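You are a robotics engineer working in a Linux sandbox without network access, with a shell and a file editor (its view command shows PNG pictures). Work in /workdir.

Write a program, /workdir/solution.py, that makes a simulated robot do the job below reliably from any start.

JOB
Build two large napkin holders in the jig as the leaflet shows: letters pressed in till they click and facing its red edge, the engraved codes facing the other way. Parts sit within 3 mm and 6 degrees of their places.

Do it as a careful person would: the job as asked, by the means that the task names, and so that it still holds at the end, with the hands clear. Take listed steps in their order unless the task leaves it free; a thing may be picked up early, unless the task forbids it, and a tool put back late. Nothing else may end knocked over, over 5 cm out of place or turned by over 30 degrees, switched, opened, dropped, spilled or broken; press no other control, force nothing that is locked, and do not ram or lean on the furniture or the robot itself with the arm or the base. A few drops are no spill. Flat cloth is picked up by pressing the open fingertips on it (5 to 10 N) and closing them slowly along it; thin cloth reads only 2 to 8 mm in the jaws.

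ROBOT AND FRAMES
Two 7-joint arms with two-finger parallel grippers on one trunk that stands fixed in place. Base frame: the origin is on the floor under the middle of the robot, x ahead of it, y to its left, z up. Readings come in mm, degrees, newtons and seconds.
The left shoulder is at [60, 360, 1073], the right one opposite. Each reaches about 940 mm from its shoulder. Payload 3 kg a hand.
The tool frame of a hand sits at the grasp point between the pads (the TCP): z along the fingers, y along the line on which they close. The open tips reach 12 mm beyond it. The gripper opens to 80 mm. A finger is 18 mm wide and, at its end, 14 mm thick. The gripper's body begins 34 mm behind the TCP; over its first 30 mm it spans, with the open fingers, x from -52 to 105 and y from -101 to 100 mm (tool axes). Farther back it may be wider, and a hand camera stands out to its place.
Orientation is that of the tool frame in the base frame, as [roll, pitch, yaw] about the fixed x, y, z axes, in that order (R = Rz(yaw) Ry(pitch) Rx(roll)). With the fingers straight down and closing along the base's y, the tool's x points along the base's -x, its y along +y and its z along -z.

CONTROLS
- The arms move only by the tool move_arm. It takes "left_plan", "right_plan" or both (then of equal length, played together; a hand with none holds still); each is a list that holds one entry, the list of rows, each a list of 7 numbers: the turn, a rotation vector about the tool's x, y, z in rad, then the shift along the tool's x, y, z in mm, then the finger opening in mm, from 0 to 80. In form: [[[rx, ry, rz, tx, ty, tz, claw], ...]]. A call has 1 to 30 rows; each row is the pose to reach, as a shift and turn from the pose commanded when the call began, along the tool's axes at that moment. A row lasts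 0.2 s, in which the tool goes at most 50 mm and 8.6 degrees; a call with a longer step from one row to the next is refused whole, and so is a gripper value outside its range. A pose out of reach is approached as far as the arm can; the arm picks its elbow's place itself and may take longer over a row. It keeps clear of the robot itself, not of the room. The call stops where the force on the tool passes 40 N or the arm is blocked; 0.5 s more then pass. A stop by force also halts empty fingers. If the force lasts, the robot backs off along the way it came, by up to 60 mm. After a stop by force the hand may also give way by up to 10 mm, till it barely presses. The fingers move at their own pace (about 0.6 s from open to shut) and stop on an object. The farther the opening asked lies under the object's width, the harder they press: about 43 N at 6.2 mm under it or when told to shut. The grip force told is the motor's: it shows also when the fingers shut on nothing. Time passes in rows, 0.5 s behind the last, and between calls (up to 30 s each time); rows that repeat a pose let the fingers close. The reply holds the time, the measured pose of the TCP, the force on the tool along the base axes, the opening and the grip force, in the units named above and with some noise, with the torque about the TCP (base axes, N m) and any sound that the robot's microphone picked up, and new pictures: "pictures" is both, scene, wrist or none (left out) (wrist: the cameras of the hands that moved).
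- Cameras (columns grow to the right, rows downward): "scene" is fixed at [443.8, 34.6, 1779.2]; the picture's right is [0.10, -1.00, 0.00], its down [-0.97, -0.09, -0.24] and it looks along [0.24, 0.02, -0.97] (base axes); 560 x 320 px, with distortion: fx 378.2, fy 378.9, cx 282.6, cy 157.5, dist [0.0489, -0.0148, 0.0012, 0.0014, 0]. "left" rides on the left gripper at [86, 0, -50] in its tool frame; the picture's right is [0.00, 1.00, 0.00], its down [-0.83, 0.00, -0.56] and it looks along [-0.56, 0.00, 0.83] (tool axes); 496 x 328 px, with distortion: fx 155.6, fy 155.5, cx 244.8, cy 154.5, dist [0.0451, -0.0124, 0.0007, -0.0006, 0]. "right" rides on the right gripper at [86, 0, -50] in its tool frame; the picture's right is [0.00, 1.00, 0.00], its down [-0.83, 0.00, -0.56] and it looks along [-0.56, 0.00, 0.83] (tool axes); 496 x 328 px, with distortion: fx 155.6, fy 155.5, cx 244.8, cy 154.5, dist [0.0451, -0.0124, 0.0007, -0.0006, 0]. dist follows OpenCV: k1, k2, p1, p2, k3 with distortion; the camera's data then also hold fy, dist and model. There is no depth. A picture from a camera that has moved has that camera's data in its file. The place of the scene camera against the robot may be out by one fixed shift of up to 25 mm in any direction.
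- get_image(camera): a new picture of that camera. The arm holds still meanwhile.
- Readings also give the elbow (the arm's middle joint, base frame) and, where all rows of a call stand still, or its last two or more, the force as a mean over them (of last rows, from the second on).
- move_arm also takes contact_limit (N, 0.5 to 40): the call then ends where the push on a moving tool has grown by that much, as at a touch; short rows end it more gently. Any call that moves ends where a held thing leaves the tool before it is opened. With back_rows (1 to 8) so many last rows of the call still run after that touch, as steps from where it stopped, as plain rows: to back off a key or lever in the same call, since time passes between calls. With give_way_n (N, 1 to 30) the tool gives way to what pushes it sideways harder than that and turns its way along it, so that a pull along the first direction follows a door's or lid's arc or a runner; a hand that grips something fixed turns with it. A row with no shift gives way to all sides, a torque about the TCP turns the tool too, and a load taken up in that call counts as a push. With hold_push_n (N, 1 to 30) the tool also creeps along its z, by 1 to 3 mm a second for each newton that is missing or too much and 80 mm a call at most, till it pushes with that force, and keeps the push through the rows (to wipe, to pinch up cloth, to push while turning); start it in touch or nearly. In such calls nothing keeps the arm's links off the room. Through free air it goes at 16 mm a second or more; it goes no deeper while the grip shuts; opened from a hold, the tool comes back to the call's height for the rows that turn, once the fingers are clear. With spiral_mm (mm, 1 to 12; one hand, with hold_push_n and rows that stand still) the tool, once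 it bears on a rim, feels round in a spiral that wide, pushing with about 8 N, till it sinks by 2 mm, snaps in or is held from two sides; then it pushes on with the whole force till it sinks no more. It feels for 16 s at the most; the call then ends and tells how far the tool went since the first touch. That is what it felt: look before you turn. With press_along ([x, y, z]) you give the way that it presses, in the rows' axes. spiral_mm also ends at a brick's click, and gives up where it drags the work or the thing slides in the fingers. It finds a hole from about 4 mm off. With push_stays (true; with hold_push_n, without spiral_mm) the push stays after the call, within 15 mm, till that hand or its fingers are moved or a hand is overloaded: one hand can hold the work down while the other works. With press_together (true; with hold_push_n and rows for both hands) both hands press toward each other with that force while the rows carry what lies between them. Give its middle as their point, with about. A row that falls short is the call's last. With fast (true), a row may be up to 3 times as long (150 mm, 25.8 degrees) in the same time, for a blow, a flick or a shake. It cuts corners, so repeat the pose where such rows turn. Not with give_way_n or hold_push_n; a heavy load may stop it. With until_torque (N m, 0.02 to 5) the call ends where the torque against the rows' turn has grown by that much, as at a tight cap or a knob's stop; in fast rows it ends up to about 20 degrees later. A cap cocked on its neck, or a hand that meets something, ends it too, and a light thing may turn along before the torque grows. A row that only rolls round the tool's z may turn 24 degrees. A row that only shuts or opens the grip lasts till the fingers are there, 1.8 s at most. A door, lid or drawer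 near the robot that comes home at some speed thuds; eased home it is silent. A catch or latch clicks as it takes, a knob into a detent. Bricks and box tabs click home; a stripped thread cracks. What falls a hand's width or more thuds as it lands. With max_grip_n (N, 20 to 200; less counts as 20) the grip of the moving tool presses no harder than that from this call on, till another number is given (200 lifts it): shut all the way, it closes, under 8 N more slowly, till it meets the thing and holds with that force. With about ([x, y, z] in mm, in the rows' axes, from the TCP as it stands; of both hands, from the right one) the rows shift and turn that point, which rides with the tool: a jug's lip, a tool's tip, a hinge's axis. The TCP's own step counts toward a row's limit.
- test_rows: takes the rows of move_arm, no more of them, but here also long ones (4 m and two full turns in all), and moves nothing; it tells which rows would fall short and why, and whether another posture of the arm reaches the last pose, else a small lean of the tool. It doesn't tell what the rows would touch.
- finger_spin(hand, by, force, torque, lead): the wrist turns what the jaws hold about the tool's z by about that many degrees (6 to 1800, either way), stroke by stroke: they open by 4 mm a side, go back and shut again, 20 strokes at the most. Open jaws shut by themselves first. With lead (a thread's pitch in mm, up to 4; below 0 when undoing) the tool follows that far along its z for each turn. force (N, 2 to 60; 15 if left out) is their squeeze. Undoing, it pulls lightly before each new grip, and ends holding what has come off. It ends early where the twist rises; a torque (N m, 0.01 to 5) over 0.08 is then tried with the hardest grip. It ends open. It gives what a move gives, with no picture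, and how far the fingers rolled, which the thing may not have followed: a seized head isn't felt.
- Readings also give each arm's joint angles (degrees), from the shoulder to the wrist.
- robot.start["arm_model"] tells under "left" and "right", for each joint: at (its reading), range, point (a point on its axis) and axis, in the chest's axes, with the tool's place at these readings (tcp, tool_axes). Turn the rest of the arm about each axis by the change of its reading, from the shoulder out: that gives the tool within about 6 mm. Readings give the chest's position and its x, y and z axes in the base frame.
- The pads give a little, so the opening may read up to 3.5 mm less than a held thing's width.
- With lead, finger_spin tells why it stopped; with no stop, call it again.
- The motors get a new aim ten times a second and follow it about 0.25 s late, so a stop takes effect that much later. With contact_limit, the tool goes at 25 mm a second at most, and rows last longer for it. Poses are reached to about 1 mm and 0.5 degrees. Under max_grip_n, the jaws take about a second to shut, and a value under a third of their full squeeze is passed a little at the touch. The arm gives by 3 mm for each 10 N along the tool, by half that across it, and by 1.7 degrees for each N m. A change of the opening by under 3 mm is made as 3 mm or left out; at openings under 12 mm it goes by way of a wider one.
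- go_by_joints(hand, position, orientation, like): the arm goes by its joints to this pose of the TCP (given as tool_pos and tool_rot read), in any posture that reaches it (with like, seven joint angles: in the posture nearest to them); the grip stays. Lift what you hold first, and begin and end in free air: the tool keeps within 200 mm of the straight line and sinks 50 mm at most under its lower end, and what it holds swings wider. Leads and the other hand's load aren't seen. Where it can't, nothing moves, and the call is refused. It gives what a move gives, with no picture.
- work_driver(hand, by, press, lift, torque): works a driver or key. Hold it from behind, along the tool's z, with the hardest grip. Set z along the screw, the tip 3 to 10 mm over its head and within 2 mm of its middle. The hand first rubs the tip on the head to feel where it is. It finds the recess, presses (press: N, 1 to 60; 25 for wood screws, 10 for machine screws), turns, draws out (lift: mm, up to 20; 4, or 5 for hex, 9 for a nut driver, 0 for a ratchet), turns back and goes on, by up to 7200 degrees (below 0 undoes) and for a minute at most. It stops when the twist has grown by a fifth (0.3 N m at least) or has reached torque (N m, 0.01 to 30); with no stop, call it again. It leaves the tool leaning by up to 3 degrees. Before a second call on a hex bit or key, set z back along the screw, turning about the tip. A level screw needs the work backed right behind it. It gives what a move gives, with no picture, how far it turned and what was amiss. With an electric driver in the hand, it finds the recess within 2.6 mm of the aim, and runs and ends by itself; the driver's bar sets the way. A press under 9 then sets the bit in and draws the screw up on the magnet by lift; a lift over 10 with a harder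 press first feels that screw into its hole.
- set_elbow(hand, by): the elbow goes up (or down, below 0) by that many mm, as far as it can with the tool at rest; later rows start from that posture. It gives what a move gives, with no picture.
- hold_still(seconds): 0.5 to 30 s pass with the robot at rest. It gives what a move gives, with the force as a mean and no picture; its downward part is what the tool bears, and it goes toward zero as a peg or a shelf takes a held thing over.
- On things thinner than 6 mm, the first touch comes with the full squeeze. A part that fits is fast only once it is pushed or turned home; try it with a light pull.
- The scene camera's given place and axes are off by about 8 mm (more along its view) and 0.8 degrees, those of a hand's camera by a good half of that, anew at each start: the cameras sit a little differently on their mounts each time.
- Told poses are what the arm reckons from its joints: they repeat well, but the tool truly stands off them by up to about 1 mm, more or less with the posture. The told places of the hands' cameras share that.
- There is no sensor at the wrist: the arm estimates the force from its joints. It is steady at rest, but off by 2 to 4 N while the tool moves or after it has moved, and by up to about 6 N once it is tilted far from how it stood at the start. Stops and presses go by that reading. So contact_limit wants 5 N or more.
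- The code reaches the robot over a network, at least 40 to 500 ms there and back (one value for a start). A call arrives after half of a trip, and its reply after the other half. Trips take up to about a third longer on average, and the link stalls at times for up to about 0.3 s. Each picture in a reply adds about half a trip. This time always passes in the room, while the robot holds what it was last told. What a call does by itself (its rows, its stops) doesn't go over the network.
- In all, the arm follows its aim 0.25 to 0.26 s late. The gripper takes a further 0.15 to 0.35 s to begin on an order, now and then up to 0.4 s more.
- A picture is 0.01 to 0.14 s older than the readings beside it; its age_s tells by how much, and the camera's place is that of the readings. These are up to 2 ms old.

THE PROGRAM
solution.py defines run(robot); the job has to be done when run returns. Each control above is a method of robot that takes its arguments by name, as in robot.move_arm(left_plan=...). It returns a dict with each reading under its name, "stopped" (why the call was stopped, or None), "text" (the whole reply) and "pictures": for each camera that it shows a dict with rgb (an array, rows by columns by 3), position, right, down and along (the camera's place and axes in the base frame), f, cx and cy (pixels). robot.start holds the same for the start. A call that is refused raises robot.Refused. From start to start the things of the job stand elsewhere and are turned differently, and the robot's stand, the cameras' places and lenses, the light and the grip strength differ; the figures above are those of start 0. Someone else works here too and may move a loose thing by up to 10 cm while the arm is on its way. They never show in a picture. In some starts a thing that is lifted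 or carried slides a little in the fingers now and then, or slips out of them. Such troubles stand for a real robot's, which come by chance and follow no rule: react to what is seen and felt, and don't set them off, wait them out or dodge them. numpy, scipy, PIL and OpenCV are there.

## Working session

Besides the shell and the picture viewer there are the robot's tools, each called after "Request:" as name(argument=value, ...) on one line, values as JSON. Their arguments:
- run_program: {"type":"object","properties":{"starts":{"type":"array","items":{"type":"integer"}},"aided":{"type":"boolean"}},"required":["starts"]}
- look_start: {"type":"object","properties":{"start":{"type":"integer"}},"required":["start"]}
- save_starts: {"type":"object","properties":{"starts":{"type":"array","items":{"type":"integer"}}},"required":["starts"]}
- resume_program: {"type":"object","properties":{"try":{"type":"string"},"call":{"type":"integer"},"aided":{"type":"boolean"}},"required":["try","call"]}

Start 0 reads:
time_s: 0.0
left_tool_pos: [513.0, 328.0, 1081.5]
left_tool_rot: [180.0, 0.0, 180.0]
left_ft_force: [0.0, 0.0, 0.0]
left_ft_torque: [0.0, 0.0, 0.0]
left_gripper_width: 79.9
left_gripper_force: 0.1
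left_joint angles: [-0.4, -16.5, 4.2, 135.0, 1.3, 61.5, 2.9]
left_elbow: [48.9, 354.0, 1399.0]
right_tool_pos: [488.0, -196.0, 1035.5]
right_tool_rot: [180.0, 0.0, -180.0]
right_ft_force: [0.0, 0.0, 0.0]
right_ft_torque: [0.0, 0.0, 0.0]
right_gripper_width: 79.9
right_gripper_force: 0.1
right_joint angles: [13.4, -12.9, 7.4, 138.5, 2.0, 54.4, 19.4]
right_elbow: [65.9, -348.0, 1398.9]
chest position: [-0.1, -0.0, 1072.9]
chest axes: [[1.0, -0.0002, 0.0], [0.0002, 1.0, 0.0], [0.0, 0.0, 1.0]]
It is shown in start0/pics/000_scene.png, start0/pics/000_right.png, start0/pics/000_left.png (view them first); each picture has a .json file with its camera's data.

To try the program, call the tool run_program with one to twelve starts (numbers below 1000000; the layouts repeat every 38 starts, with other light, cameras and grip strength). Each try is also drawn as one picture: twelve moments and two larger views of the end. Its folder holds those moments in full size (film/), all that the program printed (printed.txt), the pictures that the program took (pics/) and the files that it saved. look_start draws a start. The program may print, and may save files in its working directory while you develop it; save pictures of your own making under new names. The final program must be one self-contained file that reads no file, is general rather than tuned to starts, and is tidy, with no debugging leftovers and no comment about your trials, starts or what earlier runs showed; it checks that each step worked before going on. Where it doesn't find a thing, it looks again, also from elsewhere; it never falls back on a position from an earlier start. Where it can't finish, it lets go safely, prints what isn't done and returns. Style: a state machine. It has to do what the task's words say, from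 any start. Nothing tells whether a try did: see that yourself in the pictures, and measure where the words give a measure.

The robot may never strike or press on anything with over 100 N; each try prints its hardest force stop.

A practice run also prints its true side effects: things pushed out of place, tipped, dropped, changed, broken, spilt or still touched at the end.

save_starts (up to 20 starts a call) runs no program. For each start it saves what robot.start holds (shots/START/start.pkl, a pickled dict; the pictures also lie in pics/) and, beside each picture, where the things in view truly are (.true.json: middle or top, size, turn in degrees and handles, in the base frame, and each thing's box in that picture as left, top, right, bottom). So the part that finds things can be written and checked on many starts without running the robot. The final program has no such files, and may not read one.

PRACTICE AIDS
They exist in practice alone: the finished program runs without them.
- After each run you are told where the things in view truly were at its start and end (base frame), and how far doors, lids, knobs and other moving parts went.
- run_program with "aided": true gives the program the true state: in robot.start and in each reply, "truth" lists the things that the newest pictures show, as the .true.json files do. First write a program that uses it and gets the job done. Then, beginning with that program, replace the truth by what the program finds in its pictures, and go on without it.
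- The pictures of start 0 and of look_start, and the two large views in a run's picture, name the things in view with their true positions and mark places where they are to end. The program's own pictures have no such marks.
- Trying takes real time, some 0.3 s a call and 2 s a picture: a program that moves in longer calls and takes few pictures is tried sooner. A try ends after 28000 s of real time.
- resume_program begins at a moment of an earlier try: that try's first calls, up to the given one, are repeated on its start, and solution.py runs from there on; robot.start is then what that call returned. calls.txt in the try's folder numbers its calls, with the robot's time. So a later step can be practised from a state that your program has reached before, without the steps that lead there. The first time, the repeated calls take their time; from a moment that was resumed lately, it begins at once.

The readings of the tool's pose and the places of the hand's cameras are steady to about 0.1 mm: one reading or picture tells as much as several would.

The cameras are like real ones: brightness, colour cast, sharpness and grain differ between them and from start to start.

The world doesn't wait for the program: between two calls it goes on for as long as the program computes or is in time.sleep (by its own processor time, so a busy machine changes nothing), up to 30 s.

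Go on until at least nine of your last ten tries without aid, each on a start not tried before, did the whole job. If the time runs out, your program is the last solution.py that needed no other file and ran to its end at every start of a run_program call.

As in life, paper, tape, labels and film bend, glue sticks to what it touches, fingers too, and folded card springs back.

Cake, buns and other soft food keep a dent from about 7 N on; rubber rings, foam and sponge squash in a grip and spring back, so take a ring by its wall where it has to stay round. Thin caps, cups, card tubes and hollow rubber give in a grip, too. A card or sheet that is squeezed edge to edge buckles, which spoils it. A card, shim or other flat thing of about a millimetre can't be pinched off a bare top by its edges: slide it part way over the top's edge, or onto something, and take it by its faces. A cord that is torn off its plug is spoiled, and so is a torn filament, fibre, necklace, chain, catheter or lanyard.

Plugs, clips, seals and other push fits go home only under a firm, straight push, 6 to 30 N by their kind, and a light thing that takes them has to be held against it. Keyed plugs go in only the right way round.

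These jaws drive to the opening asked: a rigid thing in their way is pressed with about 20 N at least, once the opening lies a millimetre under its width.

```bash
cd /workdir; ls -laR . | head -50; cat start0/pics/*.json; nproc; python3 -c "import cv2, scipy, numpy; print(cv2.__version__, scipy.__version__, numpy.__version__)"
```

```text
.:
total 16
drwxr-xr-x  4 agent agent 4096 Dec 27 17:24 .
drwxr-xr-x 22 root  root  4096 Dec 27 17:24 ..
drwxr-xr-x  2 agent agent 4096 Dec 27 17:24 pics
drwxr-xr-x  3 agent agent 4096 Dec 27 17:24 start0

./pics:
total 8
drwxr-xr-x 2 agent agent 4096 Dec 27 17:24 .
drwxr-xr-x 4 agent agent 4096 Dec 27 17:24 ..

./start0:
total 12
drwxr-xr-x 3 agent agent 4096 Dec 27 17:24 .
drwxr-xr-x 4 agent agent 4096 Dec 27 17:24 ..
drwxr-xr-x 2 agent agent 4096 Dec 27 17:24 pics

./start0/pics:
total 776
drwxr-xr-x 2 agent agent   4096 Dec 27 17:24 .
drwxr-xr-x 3 agent agent   4096 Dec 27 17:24 ..
-rw-r--r-- 1 agent agent    274 Jan  1  1970 000_left.json
-rw-r--r-- 1 agent agent 228314 Jan  1  1970 000_left.png
-rw-r--r-- 1 agent agent    275 Jan  1  1970 000_right.json
-rw-r--r-- 1 agent agent 266506 Jan  1  1970 000_right.png
-rw-r--r-- 1 agent agent    273 Jan  1  1970 000_scene.json
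-rw-r--r-- 1 agent agent 273581 Jan  1  1970 000_scene.png
{"position": [426.7, 329.2, 1132.4], "right": [-0.0004, 1.0, -0.0005], "down": [0.8273, 0.0006, 0.5619], "along": [0.5619, -0.0002, -0.8273], "f": 155.6, "cx": 244.8, "cy": 154.5, "fy": 155.5, "dist": [0.0451, -0.0124, 0.0007, -0.0006, 0], "model": "radial", "age_s": 0.036}{"position": [401.7, -197.4, 1085.9], "right": [-0.0006, 1.0, -0.0006], "down": [0.8275, 0.0007, 0.5614], "along": [0.5614, -0.0002, -0.8275], "f": 155.6, "cx": 244.8, "cy": 154.5, "fy": 155.5, "dist": [0.0451, -0.0124, 0.0007, -0.0006, 0], "model": "radial", "age_s": 0.049}{"position": [443.8, 34.6, 1779.2], "right": [0.0955, -0.9954, 0.0], "down": [-0.9658, -0.0926, -0.2423], "along": [0.2412, 0.0231, -0.9702], "f": 378.2, "cx": 282.6, "cy": 157.5, "fy": 378.9, "dist": [0.0489, -0.0148, 0.0012, 0.0014, 0], "model": "radial", "age_s": 0.092}2
4.12.0 1.16.1 2.3.5
```

View /workdir/start0/pics/000_scene.png

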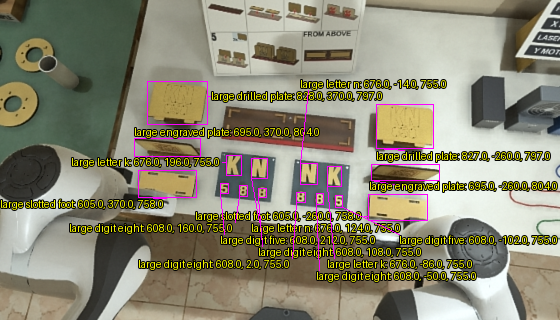

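View /workdir/start0/pics/000_right.png

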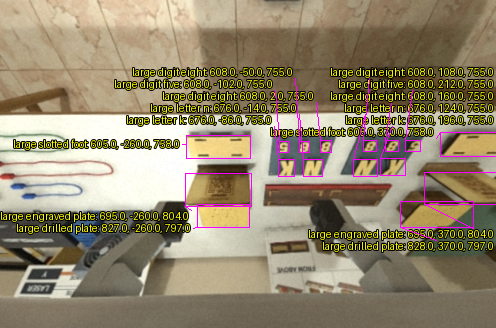

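View /workdir/start0/pics/000_left.png

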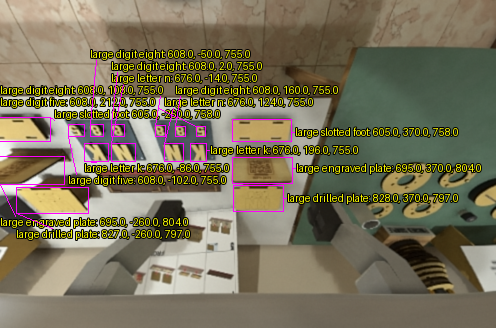

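Request:
save_starts(starts=[0,1,2,3,4,5,6,7,8,9,10,11,12,13,14,15,16,17,18,19])

```text
shots/0: start.pkl, pics/000_scene.true.json, pics/000_right.true.json, pics/000_left.true.json
shots/1: start.pkl, pics/000_scene.true.json, pics/000_right.true.json, pics/000_left.true.json
shots/2: start.pkl, pics/000_scene.true.json, pics/000_right.true.json, pics/000_left.true.json
shots/3: start.pkl, pics/000_scene.true.json, pics/000_right.true.json, pics/000_left.true.json
shots/4: start.pkl, pics/000_scene.true.json, pics/000_right.true.json, pics/000_left.true.json
shots/5: start.pkl, pics/000_scene.true.json, pics/000_right.true.json, pics/000_left.true.json
shots/6: start.pkl, pics/000_scene.true.json, pics/000_right.true.json, pics/000_left.true.json
shots/7: start.pkl, pics/000_scene.true.json, pics/000_right.true.json, pics/000_left.true.json
shots/8: start.pkl, pics/000_scene.true.json, pics/000_right.true.json, pics/000_left.true.json
shots/9: start.pkl, pics/000_scene.true.json, pics/000_right.true.json, pics/000_left.true.json
shots/10: start.pkl, pics/000_scene.true.json, pics/000_right.true.json, pics/000_left.true.json
shots/11: start.pkl, pics/000_scene.true.json, pics/000_right.true.json, pics/000_left.true.json
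shots/12: start.pkl, pics/000_scene.true.json, pics/000_right.true.json, pics/000_left.true.json
shots/13: start.pkl, pics/000_scene.true.json, pics/000_right.true.json, pics/000_left.true.json
shots/14: start.pkl, pics/000_scene.true.json, pics/000_right.true.json, pics/000_left.true.json
shots/15: start.pkl, pics/000_scene.true.json, pics/000_right.true.json, pics/000_left.true.json
shots/16: start.pkl, pics/000_scene.true.json, pics/000_right.true.json, pics/000_left.true.json
shots/17: start.pkl, pics/000_scene.true.json, pics/000_right.true.json, pics/000_left.true.json
shots/18: start.pkl, pics/000_scene.true.json, pics/000_right.true.json, pics/000_left.true.json
shots/19: start.pkl, pics/000_scene.true.json, pics/000_right.true.json, pics/000_left.true.json
```

```bash
cd /workdir; ls shots shots/0 shots/0/* pics | head -80; cat shots/0/pics/*scene.true.json
```

```text
shots/0/start.pkl

pics:

shots:
0
1
10
11
12
13
14
15
16
17
18
19
2
3
4
5
6
7
8
9

shots/0:
pics
start.pkl

shots/0/pics:
000_left.json
000_left.png
000_left.true.json
000_right.json
000_right.png
000_right.true.json
000_scene.json
000_scene.png
000_scene.true.json
{"time_s": 0.0, "things": [{"name": "large slotted foot", "centre": [605.0, 370.0, 758.0], "size": [150.0, 58.0, 9.0], "yaw": -90.0, "tilt": 0, "foot_top_z": [754.0, 763.0], "box": [138, 170, 196, 197]}, {"name": "large engraved plate", "centre": [695.0, 370.0, 804.0], "size": [150.0, 112.0, 6.0], "yaw": -90.0, "tilt": 90, "foot_top_z": [748.0, 860.0], "box": [134, 138, 200, 156]}, {"name": "large drilled plate", "centre": [828.0, 370.0, 797.0], "size": [150.0, 112.0, 6.0], "yaw": -90.0, "tilt": 0, "foot_top_z": [794.0, 799.0], "box": [147, 81, 207, 124]}, {"name": "large slotted foot", "centre": [605.0, -260.0, 758.0], "size": [150.0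, 58.0, 9.0], "yaw": -90.0, "tilt": 0, "foot_top_z": [754.0, 763.0], "box": [368, 194, 427, 220]}, {"name": "large engraved plate", "centre": [695.0, -260.0, 804.0], "size": [150.0, 112.0, 6.0], "yaw": -90.0, "tilt": 90, "foot_top_z": [748.0, 860.0], "box": [371, 164, 439, 180]}, {"name": "large drilled plate", "centre": [827.0, -260.0, 797.0], "size": [150.0, 112.0, 6.0], "yaw": -90.0, "tilt": 0, "foot_top_z": [794.0, 799.0], "box": [376, 104, 433, 148]}, {"name": "large letter k", "centre": [676.0, 196.0, 755.0], "size": [34.0, 52.0, 10.0], "yaw": -90.0, "tilt": 0, "foot_top_z": [750.0, 761.0], "box": [226, 155, 241, 175]}, {"name": "large letter n", "centre": [676.0, 124.0, 755.0], "size": [39.0, 52.0, 10.0], "yaw": -90.0, "tilt": 0, "foot_top_z": [750.0, 760.0], "box": [251, 158, 267, 178]}, {"name": "large digit eight", "centre": [608.0, 160.0, 755.0], "size": [20.0, 28.0, 10.0], "yaw": -90.0, "tilt": 0, "foot_top_z": [750.0, 760.0], "box": [239, 185, 247, 196]}, {"name": "large digit five", "centre": [608.0, 212.0, 755.0], "size": [20.0, 27.0, 10.0], "yaw": -90.0, "tilt": 0, "foot_top_z": [750.0, 760.0], "box": [220, 183, 228, 193]}, {"name": "large digit eight", "centre": [608.0, 108.0, 755.0], "size": [20.0, 28.0, 10.0], "yaw": -90.0, "tilt": 0, "foot_top_z": [750.0, 760.0], "box": [258, 188, 266, 197]}, {"name": "large letter k", "centre": [676.0, -86.0, 755.0], "size": [34.0, 52.0, 10.0], "yaw": -90.0, "tilt": 0, "foot_top_z": [750.0, 761.0], "box": [327, 166, 341, 186]}, {"name": "large letter n", "centre": [676.0, -14.0, 755.0], "size": [39.0, 52.0, 10.0], "yaw": -90.0, "tilt": 0, "foot_top_z": [750.0, 760.0], "box": [300, 163, 317, 184]}, {"name": "large digit eight", "centre": [608.0, 2.0, 755.0], "size": [20.0, 28.0, 10.0], "yaw": -90.0, "tilt": 0, "foot_top_z":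 [750.0, 760.0], "box": [296, 192, 305, 202]}, {"name": "large digit five", "centre": [608.0, -102.0, 755.0], "size": [20.0, 27.0, 10.0], "yaw": -90.0, "tilt": 0, "foot_top_z": [750.0, 760.0], "box": [335, 195, 342, 207]}, {"name": "large digit eight", "centre": [608.0, -50.0, 755.0], "size": [20.0, 28.0, 10.0], "yaw": -90.0, "tilt": 0, "foot_top_z": [750.0, 760.0], "box": [316, 193, 323, 204]}]}
```

Request:
save_starts(starts=[20,21,22,23,24,25,26,27,28,29,30,31,32,33,34,35,36,37])

```text
shots/20: start.pkl, pics/000_scene.true.json, pics/000_right.true.json, pics/000_left.true.json
shots/21: start.pkl, pics/000_scene.true.json, pics/000_right.true.json, pics/000_left.true.json
shots/22: start.pkl, pics/000_scene.true.json, pics/000_right.true.json, pics/000_left.true.json
shots/23: start.pkl, pics/000_scene.true.json, pics/000_right.true.json, pics/000_left.true.json
shots/24: start.pkl, pics/000_scene.true.json, pics/000_right.true.json, pics/000_left.true.json
shots/25: start.pkl, pics/000_scene.true.json, pics/000_right.true.json, pics/000_left.true.json
shots/26: start.pkl, pics/000_scene.true.json, pics/000_right.true.json, pics/000_left.true.json
shots/27: start.pkl, pics/000_scene.true.json, pics/000_right.true.json, pics/000_left.true.json
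shots/28: start.pkl, pics/000_scene.true.json, pics/000_right.true.json, pics/000_left.true.json
shots/29: start.pkl, pics/000_scene.true.json, pics/000_right.true.json, pics/000_left.true.json
shots/30: start.pkl, pics/000_scene.true.json, pics/000_right.true.json, pics/000_left.true.json
shots/31: start.pkl, pics/000_scene.true.json, pics/000_right.true.json, pics/000_left.true.json
shots/32: start.pkl, pics/000_scene.true.json, pics/000_right.true.json, pics/000_left.true.json
shots/33: start.pkl, pics/000_scene.true.json, pics/000_right.true.json, pics/000_left.true.json
shots/34: start.pkl, pics/000_scene.true.json, pics/000_right.true.json, pics/000_left.true.json
shots/35: start.pkl, pics/000_scene.true.json, pics/000_right.true.json, pics/000_left.true.json
shots/36: start.pkl, pics/000_scene.true.json, pics/000_right.true.json, pics/000_left.true.json
shots/37: start.pkl, pics/000_scene.true.json, pics/000_right.true.json, pics/000_left.true.json
```

```bash
cd /workdir; mkdir -p v; python3 -c "
import pickle, numpy as np
s=pickle.load(open('shots/0/start.pkl','rb'))
for k,v in s.items():
    if k=='pictures':
        for c,p in v.items(): print(c,{a:(b if a!='rgb' else b.shape) for a,b in p.items()})
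    else: print(k,repr(v))
from PIL import Image
im=Image.open('shots/0/pics/000_scene.png'); print(im.size)
im.resize((1680,960),Image.LANCZOS).save('v/a.png')
"
```

```text
stopped None
text 'time_s: 0.0\nleft_tool_pos: [513.0, 328.0, 1081.5]\nleft_tool_rot: [180.0, 0.0, 180.0]\nleft_ft_force: [0.0, 0.0, 0.0]\nleft_ft_torque: [0.0, 0.0, 0.0]\nleft_gripper_width: 79.9\nleft_gripper_force: 0.1\nleft_joint angles: [-0.4, -16.5, 4.2, 135.0, 1.3, 61.5, 2.9]\nleft_elbow: [48.9, 354.0, 1399.0]\nright_tool_pos: [488.0, -196.0, 1035.5]\nright_tool_rot: [180.0, 0.0, -180.0]\nright_ft_force: [0.0, 0.0, 0.0]\nright_ft_torque: [0.0, 0.0, 0.0]\nright_gripper_width: 79.9\nright_gripper_force: 0.1\nright_joint angles: [13.4, -12.9, 7.4, 138.5, 2.0, 54.4, 19.4]\nright_elbow: [65.9, -348.0, 1398.9]\nchest position: [-0.1, -0.0, 1072.9]\nchest axes: [[1.0, -0.0002, 0.0], [0.0002, 1.0, 0.0], [0.0, 0.0, 1.0]]'
time_s 0.0
left_tool_pos [513.0, 328.0, 1081.5]
left_tool_rot [180.0, 0.0, 180.0]
left_ft_force [0.0, 0.0, 0.0]
left_ft_torque [0.0, 0.0, 0.0]
left_gripper_width 79.9
left_gripper_force 0.1
left_joint angles [-0.4, -16.5, 4.2, 135.0, 1.3, 61.5, 2.9]
left_elbow [48.9, 354.0, 1399.0]
right_tool_pos [488.0, -196.0, 1035.5]
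right_tool_rot [180.0, 0.0, -180.0]
right_ft_force [0.0, 0.0, 0.0]
right_ft_torque [0.0, 0.0, 0.0]
right_gripper_width 79.9
right_gripper_force 0.1
right_joint angles [13.4, -12.9, 7.4, 138.5, 2.0, 54.4, 19.4]
right_elbow [65.9, -348.0, 1398.9]
chest position [-0.1, -0.0, 1072.9]
chest axes [[1.0, -0.0002, 0.0], [0.0002, 1.0, 0.0], [0.0, 0.0, 1.0]]
scene {'position': array([ 443.8,   34.6, 1779.2]), 'right': array([ 0.0955, -0.9954,  0.    ]), 'down': array([-0.9658, -0.0926, -0.2423]), 'along': array([ 0.2412,  0.0231, -0.9702]), 'f': 378.2, 'cx': 282.6, 'cy': 157.5, 'fy': 378.9, 'dist': array([ 0.0489, -0.0148,  0.0012,  0.0014,  0.    ]), 'model': 'radial', 'age_s': 0.092, 'rgb': (320, 560, 3)}
right {'position': array([ 401.7, -197.4, 1085.9]), 'right': array([-6.e-04,  1.e+00, -6.e-04]), 'down': array([8.275e-01, 7.000e-04, 5.614e-01]), 'along': array([ 5.614e-01, -2.000e-04, -8.275e-01]), 'f': 155.6, 'cx': 244.8, 'cy': 154.5, 'fy': 155.5, 'dist': array([ 0.0451, -0.0124,  0.0007, -0.0006,  0.    ]), 'model': 'radial', 'age_s': 0.049, 'rgb': (328, 496, 3)}
left {'position': array([ 426.7,  329.2, 1132.4]), 'right': array([-4.e-04,  1.e+00, -5.e-04]), 'down': array([8.273e-01, 6.000e-04, 5.619e-01]), 'along': array([ 5.619e-01, -2.000e-04, -8.273e-01]), 'f': 155.6, 'cx': 244.8, 'cy': 154.5, 'fy': 155.5, 'dist': array([ 0.0451, -0.0124,  0.0007, -0.0006,  0.    ]), 'model': 'radial', 'age_s': 0.036, 'rgb': (328, 496, 3)}
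arm_model {'left': {'at': [-0.41, -16.53, 4.17, 135.02, 1.34, 61.47, 2.93], 'range': [[-164.0, 164.0], [-99.0, 99.0], [-164.0, 164.0], [6.0, 174.0], [-164.0, 164.0], [-33.0, 179.0], [-209.0, 119.0]], 'point': [[60.0, 360.0, 0.0], [60.0, 360.0, 0.0], [-29.9, 359.4, 302.9], [49.0, 353.9, 326.4], [425.2, 332.6, 215.4], [425.2, 332.6, 215.4], [513.1, 328.1, 108.4]], 'axis': [[0.0, 0.0, -1.0], [-0.0071, 1.0, 0.0], [0.2845, 0.002, -0.9587], [0.0627, 0.9978, 0.0207], [-0.8774, 0.0452, 0.4776], [0.0515, 0.9987, 0.0002], [-0.0001, -0.0002, 1.0]], 'slides': [False, False, False, False, False, False, False], 'tcp': [513.1, 328.1, 8.4], 'tool_axes': [[-1.0, 0.0004, -0.0001], [0.0004, 1.0, 0.0002], [0.0001, 0.0002, -1.0]]}, 'right': {'at': [13.36, -12.93, 7.39, 138.51, 2.05, 54.35, 19.38], 'range': [[-164.0, 164.0], [-99.0, 99.0], [-164.0, 164.0], [6.0, 174.0], [-164.0, 164.0], [-33.0, 179.0], [-209.0, 119.0]], 'point': [[60.0, -360.0, 0.0], [60.0, -360.0, 0.0], [-8.8, -376.3, 308.0], [66.3, -347.6, 326.3], [405.0, -225.4, 169.4], [405.0, -225.4, 169.4], [488.0, -196.2, 62.4]], 'axis': [[0.0, 0.0, 1.0], [-0.2311, 0.9729, 0.0], [-0.2177, -0.0517, 0.9746], [-0.3511, 0.9359, -0.0288], [0.7664, 0.2696, -0.5831], [-0.3316, 0.9434, 0.0003], [-0.0004, 0.0001, -1.0]], 'slides': [False, False, False, False, False, False, False], 'tcp': [487.9, -196.1, -37.6], 'tool_axes': [[-1.0, 0.0001, 0.0004], [0.0001, 1.0, 0.0001], [-0.0004, 0.0001, -1.0]]}}
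(560, 320)
```

View /workdir/v/a.png

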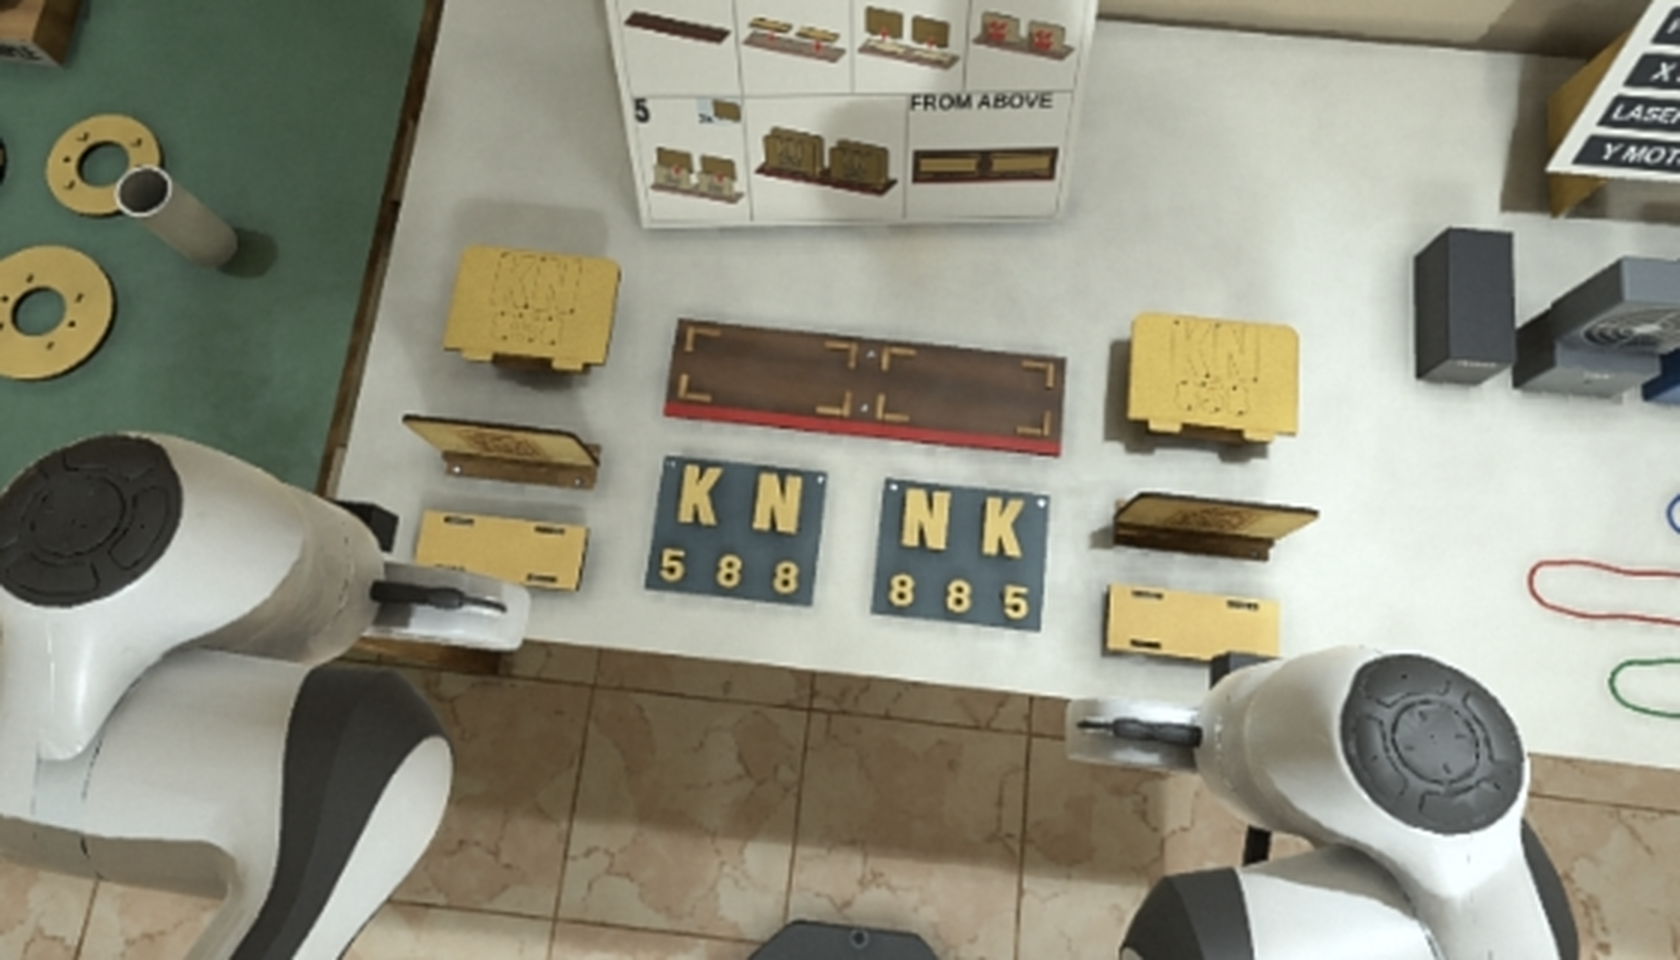

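```bash
cd /workdir; python3 -c "
from PIL import Image, ImageDraw
for k in range(4):
    W=Image.new('RGB',(560*3,320*4))
    for i in range(12):
        s=k*12+i
        if s>37: break
        im=Image.open(f'shots/{s}/pics/000_scene.png').convert('RGB'); ImageDraw.Draw(im).text((5,5),str(s),fill=(255,0,0))
        W.paste(im,((i%3)*560,(i//3)*320))
    W.save(f'v/m{k}.png')
"
python3 - <<'E'
import json
for s in range(38):
    T={}
    th=json.load(open(f'/workdir/shots/{s}/pics/000_scene.true.json'))['things']
    print(s,len(th),' '.join(f"{t['name'].replace('large ','').replace('letter ','').replace('digit ','').replace(' plate','').replace('slotted ','')}({t['centre'][0]:.0f},{t['centre'][1]:.0f},{t['centre'][2]:.0f},{t['yaw']:.0f})" for t in th))
E
```

```text
0 16 foot(605,370,758,-90) engraved(695,370,804,-90) drilled(828,370,797,-90) foot(605,-260,758,-90) engraved(695,-260,804,-90) drilled(827,-260,797,-90) k(676,196,755,-90) n(676,124,755,-90) eight(608,160,755,-90) five(608,212,755,-90) eight(608,108,755,-90) k(676,-86,755,-90) n(676,-14,755,-90) eight(608,2,755,-90) five(608,-102,755,-90) eight(608,-50,755,-90)
1 16 foot(555,320,758,-90) engraved(645,320,804,-90) drilled(778,320,797,-90) foot(555,-310,758,-90) engraved(645,-310,804,-90) drilled(778,-310,797,-90) k(626,146,755,-90) n(626,74,755,-90) eight(558,110,755,-90) five(558,162,755,-90) eight(558,58,755,-90) k(626,-136,755,-90) n(626,-64,755,-90) eight(558,-48,755,-90) five(558,-152,755,-90) eight(558,-100,755,-90)
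2 16 foot(555,270,758,-90) engraved(645,270,804,-90) drilled(778,270,797,-90) foot(555,-360,758,-90) engraved(645,-360,804,-90) drilled(777,-360,797,-90) k(626,96,755,-90) n(626,24,755,-90) eight(558,60,755,-90) five(558,112,755,-90) eight(558,8,755,-90) k(626,-186,755,-90) n(626,-114,755,-90) eight(558,-98,755,-90) five(558,-202,755,-90) eight(558,-150,755,-90)
3 16 foot(605,370,758,-90) engraved(695,370,804,-90) drilled(828,370,797,-90) foot(605,-260,758,-90) engraved(695,-260,804,-90) drilled(827,-260,797,-90) k(676,196,755,-90) n(676,124,755,-90) eight(608,160,755,-90) five(608,212,755,-90) eight(608,108,755,-90) k(676,-86,755,-90) n(676,-14,755,-90) eight(608,2,755,-90) five(608,-102,755,-90) eight(608,-50,755,-90)
4 16 foot(655,320,758,-90) engraved(745,320,804,-90) drilled(878,320,797,-90) foot(655,-310,758,-90) engraved(745,-310,804,-90) drilled(877,-310,797,-90) k(726,146,755,-90) n(726,74,755,-90) eight(658,110,755,-90) five(658,162,755,-90) eight(658,58,755,-90) k(726,-136,755,-90) n(726,-64,755,-90) eight(658,-48,755,-90) five(658,-152,755,-90) eight(658,-100,755,-90)
5 16 foot(505,420,758,-90) engraved(595,420,804,-90) drilled(728,420,797,-90) foot(505,-210,758,-90) engraved(595,-210,804,-90) drilled(727,-210,797,-90) k(576,246,755,-90) n(576,174,755,-90) eight(508,210,755,-90) five(508,262,755,-90) eight(508,158,755,-90) k(576,-36,755,-90) n(576,36,755,-90) eight(508,52,755,-90) five(508,-52,755,-90) eight(508,0,755,-90)
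6 16 foot(655,270,758,-90) engraved(745,270,804,-90) drilled(878,270,797,-90) foot(655,-360,758,-90) engraved(745,-360,804,-90) drilled(877,-360,797,-90) k(726,96,755,-90) n(726,24,755,-90) eight(658,60,755,-90) five(658,112,755,-90) eight(658,8,755,-90) k(726,-186,755,-90) n(726,-114,755,-90) eight(658,-98,755,-90) five(658,-202,755,-90) eight(658,-150,755,-90)
7 16 foot(555,420,758,-90) engraved(645,420,804,-90) drilled(778,420,797,-90) foot(555,-210,758,-90) engraved(645,-210,804,-90) drilled(777,-210,797,-90) k(626,246,755,-90) n(626,174,755,-90) eight(558,210,755,-90) five(558,262,755,-90) eight(558,158,755,-90) k(626,-36,755,-90) n(626,36,755,-90) eight(558,52,755,-90) five(558,-52,755,-90) eight(558,0,755,-90)
8 16 foot(605,320,758,-90) engraved(695,320,804,-90) drilled(828,320,797,-90) foot(605,-310,758,-90) engraved(695,-310,804,-90) drilled(827,-310,797,-90) k(676,146,755,-90) n(676,74,755,-90) eight(608,110,755,-90) five(608,162,755,-90) eight(608,58,755,-90) k(676,-136,755,-90) n(676,-64,755,-90) eight(608,-48,755,-90) five(608,-152,755,-90) eight(608,-100,755,-90)
9 16 foot(505,220,758,-90) engraved(595,220,804,-90) drilled(728,220,797,-90) foot(505,-410,758,-90) engraved(595,-410,804,-90) drilled(728,-410,797,-90) k(576,46,755,-90) n(576,-26,755,-90) eight(508,10,755,-90) five(508,62,755,-90) eight(508,-42,755,-90) k(576,-236,755,-90) n(576,-164,755,-90) eight(508,-148,755,-90) five(508,-252,755,-90) eight(508,-200,755,-90)
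10 16 foot(605,270,758,-90) engraved(695,270,804,-90) drilled(828,270,797,-90) foot(605,-360,758,-90) engraved(695,-360,804,-90) drilled(827,-360,797,-90) k(676,96,755,-90) n(676,24,755,-90) eight(608,60,755,-90) five(608,112,755,-90) eight(608,8,755,-90) k(676,-186,755,-90) n(676,-114,755,-90) eight(608,-98,755,-90) five(608,-202,755,-90) eight(608,-150,755,-90)
11 16 foot(605,220,758,-90) engraved(695,220,804,-90) drilled(828,220,797,-90) foot(605,-410,758,-90) engraved(695,-410,804,-90) drilled(828,-410,797,-90) k(676,46,755,-90) n(676,-26,755,-90) eight(608,10,755,-90) five(608,62,755,-90) eight(608,-42,755,-90) k(676,-236,755,-90) n(676,-164,755,-90) eight(608,-148,755,-90) five(608,-252,755,-90) eight(608,-200,755,-90)
12 16 foot(605,420,758,-90) engraved(695,420,804,-90) drilled(828,420,797,-90) foot(605,-210,758,-90) engraved(695,-210,804,-90) drilled(828,-210,797,-90) k(676,246,755,-90) n(676,174,755,-90) eight(608,210,755,-90) five(608,262,755,-90) eight(608,158,755,-90) k(676,-36,755,-90) n(676,36,755,-90) eight(608,52,755,-90) five(608,-52,755,-90) eight(608,0,755,-90)
13 16 foot(605,220,758,-90) engraved(695,220,804,-90) drilled(828,220,797,-90) foot(605,-410,758,-90) engraved(695,-410,804,-90) drilled(827,-410,797,-90) k(676,46,755,-90) n(676,-26,755,-90) eight(608,10,755,-90) five(608,62,755,-90) eight(608,-42,755,-90) k(676,-236,755,-90) n(676,-164,755,-90) eight(608,-148,755,-90) five(608,-252,755,-90) eight(608,-200,755,-90)
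14 16 foot(605,270,758,-90) engraved(695,270,804,-90) drilled(828,270,797,-90) foot(605,-360,758,-90) engraved(695,-360,804,-90) drilled(828,-360,797,-90) k(676,96,755,-90) n(676,24,755,-90) eight(608,60,755,-90) five(608,112,755,-90) eight(608,8,755,-90) k(676,-186,755,-90) n(676,-114,755,-90) eight(608,-98,755,-90) five(608,-202,755,-90) eight(608,-150,755,-90)
15 16 foot(605,270,758,-90) engraved(695,270,804,-90) drilled(828,270,797,-90) foot(605,-360,758,-90) engraved(695,-360,804,-90) drilled(828,-360,797,-90) k(676,96,755,-90) n(676,24,755,-90) eight(608,60,755,-90) five(608,112,755,-90) eight(608,8,755,-90) k(676,-186,755,-90) n(676,-114,755,-90) eight(608,-98,755,-90) five(608,-202,755,-90) eight(608,-150,755,-90)
16 16 foot(555,420,758,-90) engraved(645,420,804,-90) drilled(778,420,797,-90) foot(555,-210,758,-90) engraved(645,-210,804,-90) drilled(777,-210,797,-90) k(626,246,755,-90) n(626,174,755,-90) eight(558,210,755,-90) five(558,262,755,-90) eight(558,158,755,-90) k(626,-36,755,-90) n(626,36,755,-90) eight(558,52,755,-90) five(558,-52,755,-90) eight(558,0,755,-90)
17 16 foot(655,370,758,-90) engraved(745,370,804,-90) drilled(878,370,797,-90) foot(655,-260,758,-90) engraved(745,-260,804,-90) drilled(878,-260,797,-90) k(726,196,755,-90) n(726,124,755,-90) eight(658,160,755,-90) five(658,212,755,-90) eight(658,108,755,-90) k(726,-86,755,-90) n(726,-14,755,-90) eight(658,2,755,-90) five(658,-102,755,-90) eight(658,-50,755,-90)
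18 16 foot(605,270,758,-90) engraved(695,270,804,-90) drilled(828,270,797,-90) foot(605,-360,758,-90) engraved(695,-360,804,-90) drilled(827,-360,797,-90) k(676,96,755,-90) n(676,24,755,-90) eight(608,60,755,-90) five(608,112,755,-90) eight(608,8,755,-90) k(676,-186,755,-90) n(676,-114,755,-90) eight(608,-98,755,-90) five(608,-202,755,-90) eight(608,-150,755,-90)
19 16 foot(505,270,758,-90) engraved(595,270,804,-90) drilled(728,270,797,-90) foot(505,-360,758,-90) engraved(595,-360,804,-90) drilled(727,-360,797,-90) k(576,96,755,-90) n(576,24,755,-90) eight(508,60,755,-90) five(508,112,755,-90) eight(508,8,755,-90) k(576,-186,755,-90) n(576,-114,755,-90) eight(508,-98,755,-90) five(508,-202,755,-90) eight(508,-150,755,-90)
20 16 foot(605,270,758,-90) engraved(695,270,804,-90) drilled(828,270,797,-90) foot(605,-360,758,-90) engraved(695,-360,804,-90) drilled(828,-360,797,-90) k(676,96,755,-90) n(676,24,755,-90) eight(608,60,755,-90) five(608,112,755,-90) eight(608,8,755,-90) k(676,-186,755,-90) n(676,-114,755,-90) eight(608,-98,755,-90) five(608,-202,755,-90) eight(608,-150,755,-90)
21 16 foot(555,270,758,-90) engraved(645,270,804,-90) drilled(778,270,797,-90) foot(555,-360,758,-90) engraved(645,-360,804,-90) drilled(778,-360,797,-90) k(626,96,755,-90) n(626,24,755,-90) eight(558,60,755,-90) five(558,112,755,-90) eight(558,8,755,-90) k(626,-186,755,-90) n(626,-114,755,-90) eight(558,-98,755,-90) five(558,-202,755,-90) eight(558,-150,755,-90)
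22 16 foot(555,370,758,-90) engraved(645,370,804,-90) drilled(778,370,797,-90) foot(555,-260,758,-90) engraved(645,-260,804,-90) drilled(778,-260,797,-90) k(626,196,755,-90) n(626,124,755,-90) eight(558,160,755,-90) five(558,212,755,-90) eight(558,108,755,-90) k(626,-86,755,-90) n(626,-14,755,-90) eight(558,2,755,-90) five(558,-102,755,-90) eight(558,-50,755,-90)
23 16 foot(505,270,758,-90) engraved(595,270,804,-90) drilled(728,270,797,-90) foot(505,-360,758,-90) engraved(595,-360,804,-90) drilled(727,-360,797,-90) k(576,96,755,-90) n(576,24,755,-90) eight(508,60,755,-90) five(508,112,755,-90) eight(508,8,755,-90) k(576,-186,755,-90) n(576,-114,755,-90) eight(508,-98,755,-90) five(508,-202,755,-90) eight(508,-150,755,-90)
24 16 foot(605,320,758,-90) engraved(695,320,804,-90) drilled(828,320,797,-90) foot(605,-310,758,-90) engraved(695,-310,804,-90) drilled(827,-310,797,-90) k(676,146,755,-90) n(676,74,755,-90) eight(608,110,755,-90) five(608,162,755,-90) eight(608,58,755,-90) k(676,-136,755,-90) n(676,-64,755,-90) eight(608,-48,755,-90) five(608,-152,755,-90) eight(608,-100,755,-90)
25 16 foot(655,270,758,-90) engraved(745,270,804,-90) drilled(878,270,797,-90) foot(655,-360,758,-90) engraved(745,-360,804,-90) drilled(877,-360,797,-90) k(726,96,755,-90) n(726,24,755,-90) eight(658,60,755,-90) five(658,112,755,-90) eight(658,8,755,-90) k(726,-186,755,-90) n(726,-114,755,-90) eight(658,-98,755,-90) five(658,-202,755,-90) eight(658,-150,755,-90)
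26 16 foot(605,220,758,-90) engraved(695,220,804,-90) drilled(828,220,797,-90) foot(605,-410,758,-90) engraved(695,-410,804,-90) drilled(828,-410,797,-90) k(676,46,755,-90) n(676,-26,755,-90) eight(608,10,755,-90) five(608,62,755,-90) eight(608,-42,755,-90) k(676,-236,755,-90) n(676,-164,755,-90) eight(608,-148,755,-90) five(608,-252,755,-90) eight(608,-200,755,-90)
27 16 foot(555,320,758,-90) engraved(645,320,804,-90) drilled(778,320,797,-90) foot(555,-310,758,-90) engraved(645,-310,804,-90) drilled(777,-310,797,-90) k(626,146,755,-90) n(626,74,755,-90) eight(558,110,755,-90) five(558,162,755,-90) eight(558,58,755,-90) k(626,-136,755,-90) n(626,-64,755,-90) eight(558,-48,755,-90) five(558,-152,755,-90) eight(558,-100,755,-90)
28 16 foot(605,420,758,-90) engraved(695,420,804,-90) drilled(828,420,797,-90) foot(605,-210,758,-90) engraved(695,-210,804,-90) drilled(827,-210,797,-90) k(676,246,755,-90) n(676,174,755,-90) eight(608,210,755,-90) five(608,262,755,-90) eight(608,158,755,-90) k(676,-36,755,-90) n(676,36,755,-90) eight(608,52,755,-90) five(608,-52,755,-90) eight(608,0,755,-90)
29 16 foot(605,420,758,-90) engraved(695,420,804,-90) drilled(828,420,797,-90) foot(605,-210,758,-90) engraved(695,-210,804,-90) drilled(828,-210,797,-90) k(676,246,755,-90) n(676,174,755,-90) eight(608,210,755,-90) five(608,262,755,-90) eight(608,158,755,-90) k(676,-36,755,-90) n(676,36,755,-90) eight(608,52,755,-90) five(608,-52,755,-90) eight(608,0,755,-90)
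30 16 foot(655,320,758,-90) engraved(745,320,804,-90) drilled(878,320,797,-90) foot(655,-310,758,-90) engraved(745,-310,804,-90) drilled(877,-310,797,-90) k(726,146,755,-90) n(726,74,755,-90) eight(658,110,755,-90) five(658,162,755,-90) eight(658,58,755,-90) k(726,-136,755,-90) n(726,-64,755,-90) eight(658,-48,755,-90) five(658,-152,755,-90) eight(658,-100,755,-90)
31 16 foot(555,370,758,-90) engraved(645,370,804,-90) drilled(778,370,797,-90) foot(555,-260,758,-90) engraved(645,-260,804,-90) drilled(778,-260,797,-90) k(626,196,755,-90) n(626,124,755,-90) eight(558,160,755,-90) five(558,212,755,-90) eight(558,108,755,-90) k(626,-86,755,-90) n(626,-14,755,-90) eight(558,2,755,-90) five(558,-102,755,-90) eight(558,-50,755,-90)
32 16 foot(555,220,758,-90) engraved(645,220,804,-90) drilled(778,220,797,-90) foot(555,-410,758,-90) engraved(645,-410,804,-90) drilled(777,-410,797,-90) k(626,46,755,-90) n(626,-26,755,-90) eight(558,10,755,-90) five(558,62,755,-90) eight(558,-42,755,-90) k(626,-236,755,-90) n(626,-164,755,-90) eight(558,-148,755,-90) five(558,-252,755,-90) eight(558,-200,755,-90)
33 16 foot(505,320,758,-90) engraved(595,320,804,-90) drilled(728,320,797,-90) foot(505,-310,758,-90) engraved(595,-310,804,-90) drilled(727,-310,797,-90) k(576,146,755,-90) n(576,74,755,-90) eight(508,110,755,-90) five(508,162,755,-90) eight(508,58,755,-90) k(576,-136,755,-90) n(576,-64,755,-90) eight(508,-48,755,-90) five(508,-152,755,-90) eight(508,-100,755,-90)
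34 16 foot(655,270,758,-90) engraved(745,270,804,-90) drilled(878,270,797,-90) foot(655,-360,758,-90) engraved(745,-360,804,-90) drilled(878,-360,797,-90) k(726,96,755,-90) n(726,24,755,-90) eight(658,60,755,-90) five(658,112,755,-90) eight(658,8,755,-90) k(726,-186,755,-90) n(726,-114,755,-90) eight(658,-98,755,-90) five(658,-202,755,-90) eight(658,-150,755,-90)
35 16 foot(555,320,758,-90) engraved(645,320,804,-90) drilled(778,320,797,-90) foot(555,-310,758,-90) engraved(645,-310,804,-90) drilled(777,-310,797,-90) k(626,146,755,-90) n(626,74,755,-90) eight(558,110,755,-90) five(558,162,755,-90) eight(558,58,755,-90) k(626,-136,755,-90) n(626,-64,755,-90) eight(558,-48,755,-90) five(558,-152,755,-90) eight(558,-100,755,-90)
36 16 foot(505,270,758,-90) engraved(595,270,804,-90) drilled(728,270,797,-90) foot(505,-360,758,-90) engraved(595,-360,804,-90) drilled(728,-360,797,-90) k(576,96,755,-90) n(576,24,755,-90) eight(508,60,755,-90) five(508,112,755,-90) eight(508,8,755,-90) k(576,-186,755,-90) n(576,-114,755,-90) eight(508,-98,755,-90) five(508,-202,755,-90) eight(508,-150,755,-90)
37 16 foot(555,270,758,-90) engraved(645,270,804,-90) drilled(778,270,797,-90) foot(555,-360,758,-90) engraved(645,-360,804,-90) drilled(777,-360,797,-90) k(626,96,755,-90) n(626,24,755,-90) eight(558,60,755,-90) five(558,112,755,-90) eight(558,8,755,-90) k(626,-186,755,-90) n(626,-114,755,-90) eight(558,-98,755,-90) five(558,-202,755,-90) eight(558,-150,755,-90)
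```

View /workdir/v/m0.png

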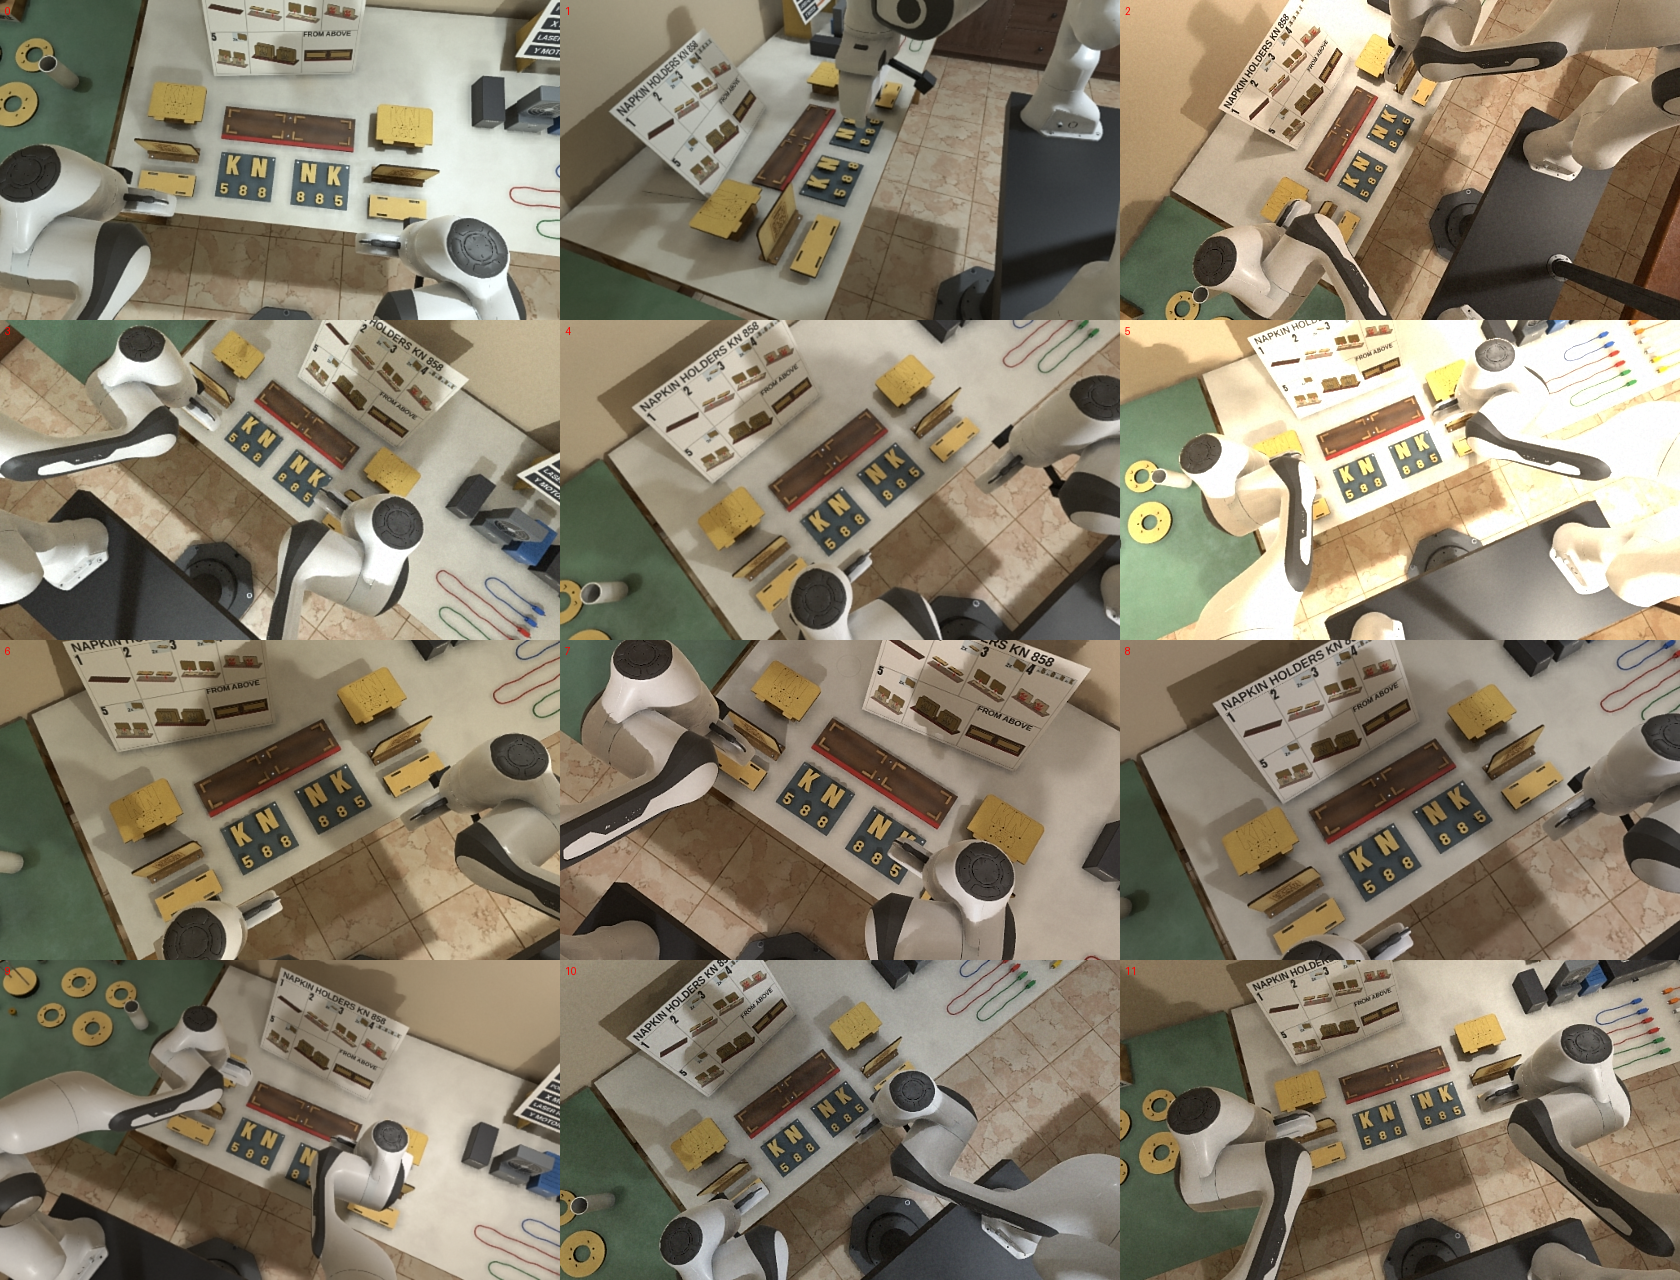

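Request:
look_start(start=4)

```text
time_s: 0.0
left_tool_pos: [574.2, 233.7, 1015.3]
left_tool_rot: [-180.0, 0.0, -180.0]
left_ft_force: [0.0, 0.0, 0.0]
left_ft_torque: [0.0, 0.0, 0.0]
left_gripper_width: 79.9
left_gripper_force: 0.1
left_joint angles: [8.1, 0.6, 5.7, 126.6, -0.1, 52.9, 13.8]
left_elbow: [142.9, 340.2, 1388.1]
right_tool_pos: [528.4, -206.0, 1054.1]
right_tool_rot: [-180.0, 0.0, -180.0]
right_ft_force: [0.0, 0.0, 0.0]
right_ft_torque: [0.0, 0.0, 0.0]
right_gripper_width: 79.9
right_gripper_force: 0.1
right_joint angles: [12.5, -8.2, 5.5, 130.6, 0.9, 57.5, 17.5]
right_elbow: [94.1, -344.0, 1397.0]
chest position: [-0.2, 0.1, 1073.0]
chest axes: [[1.0, -0.0002, 0.0], [0.0002, 1.0, 0.0], [0.0, 0.0, 1.0]]
pictures: runs/003_start4/pics/000_scene.png, runs/003_start4/pics/000_right.png, runs/003_start4/pics/000_left.png
```

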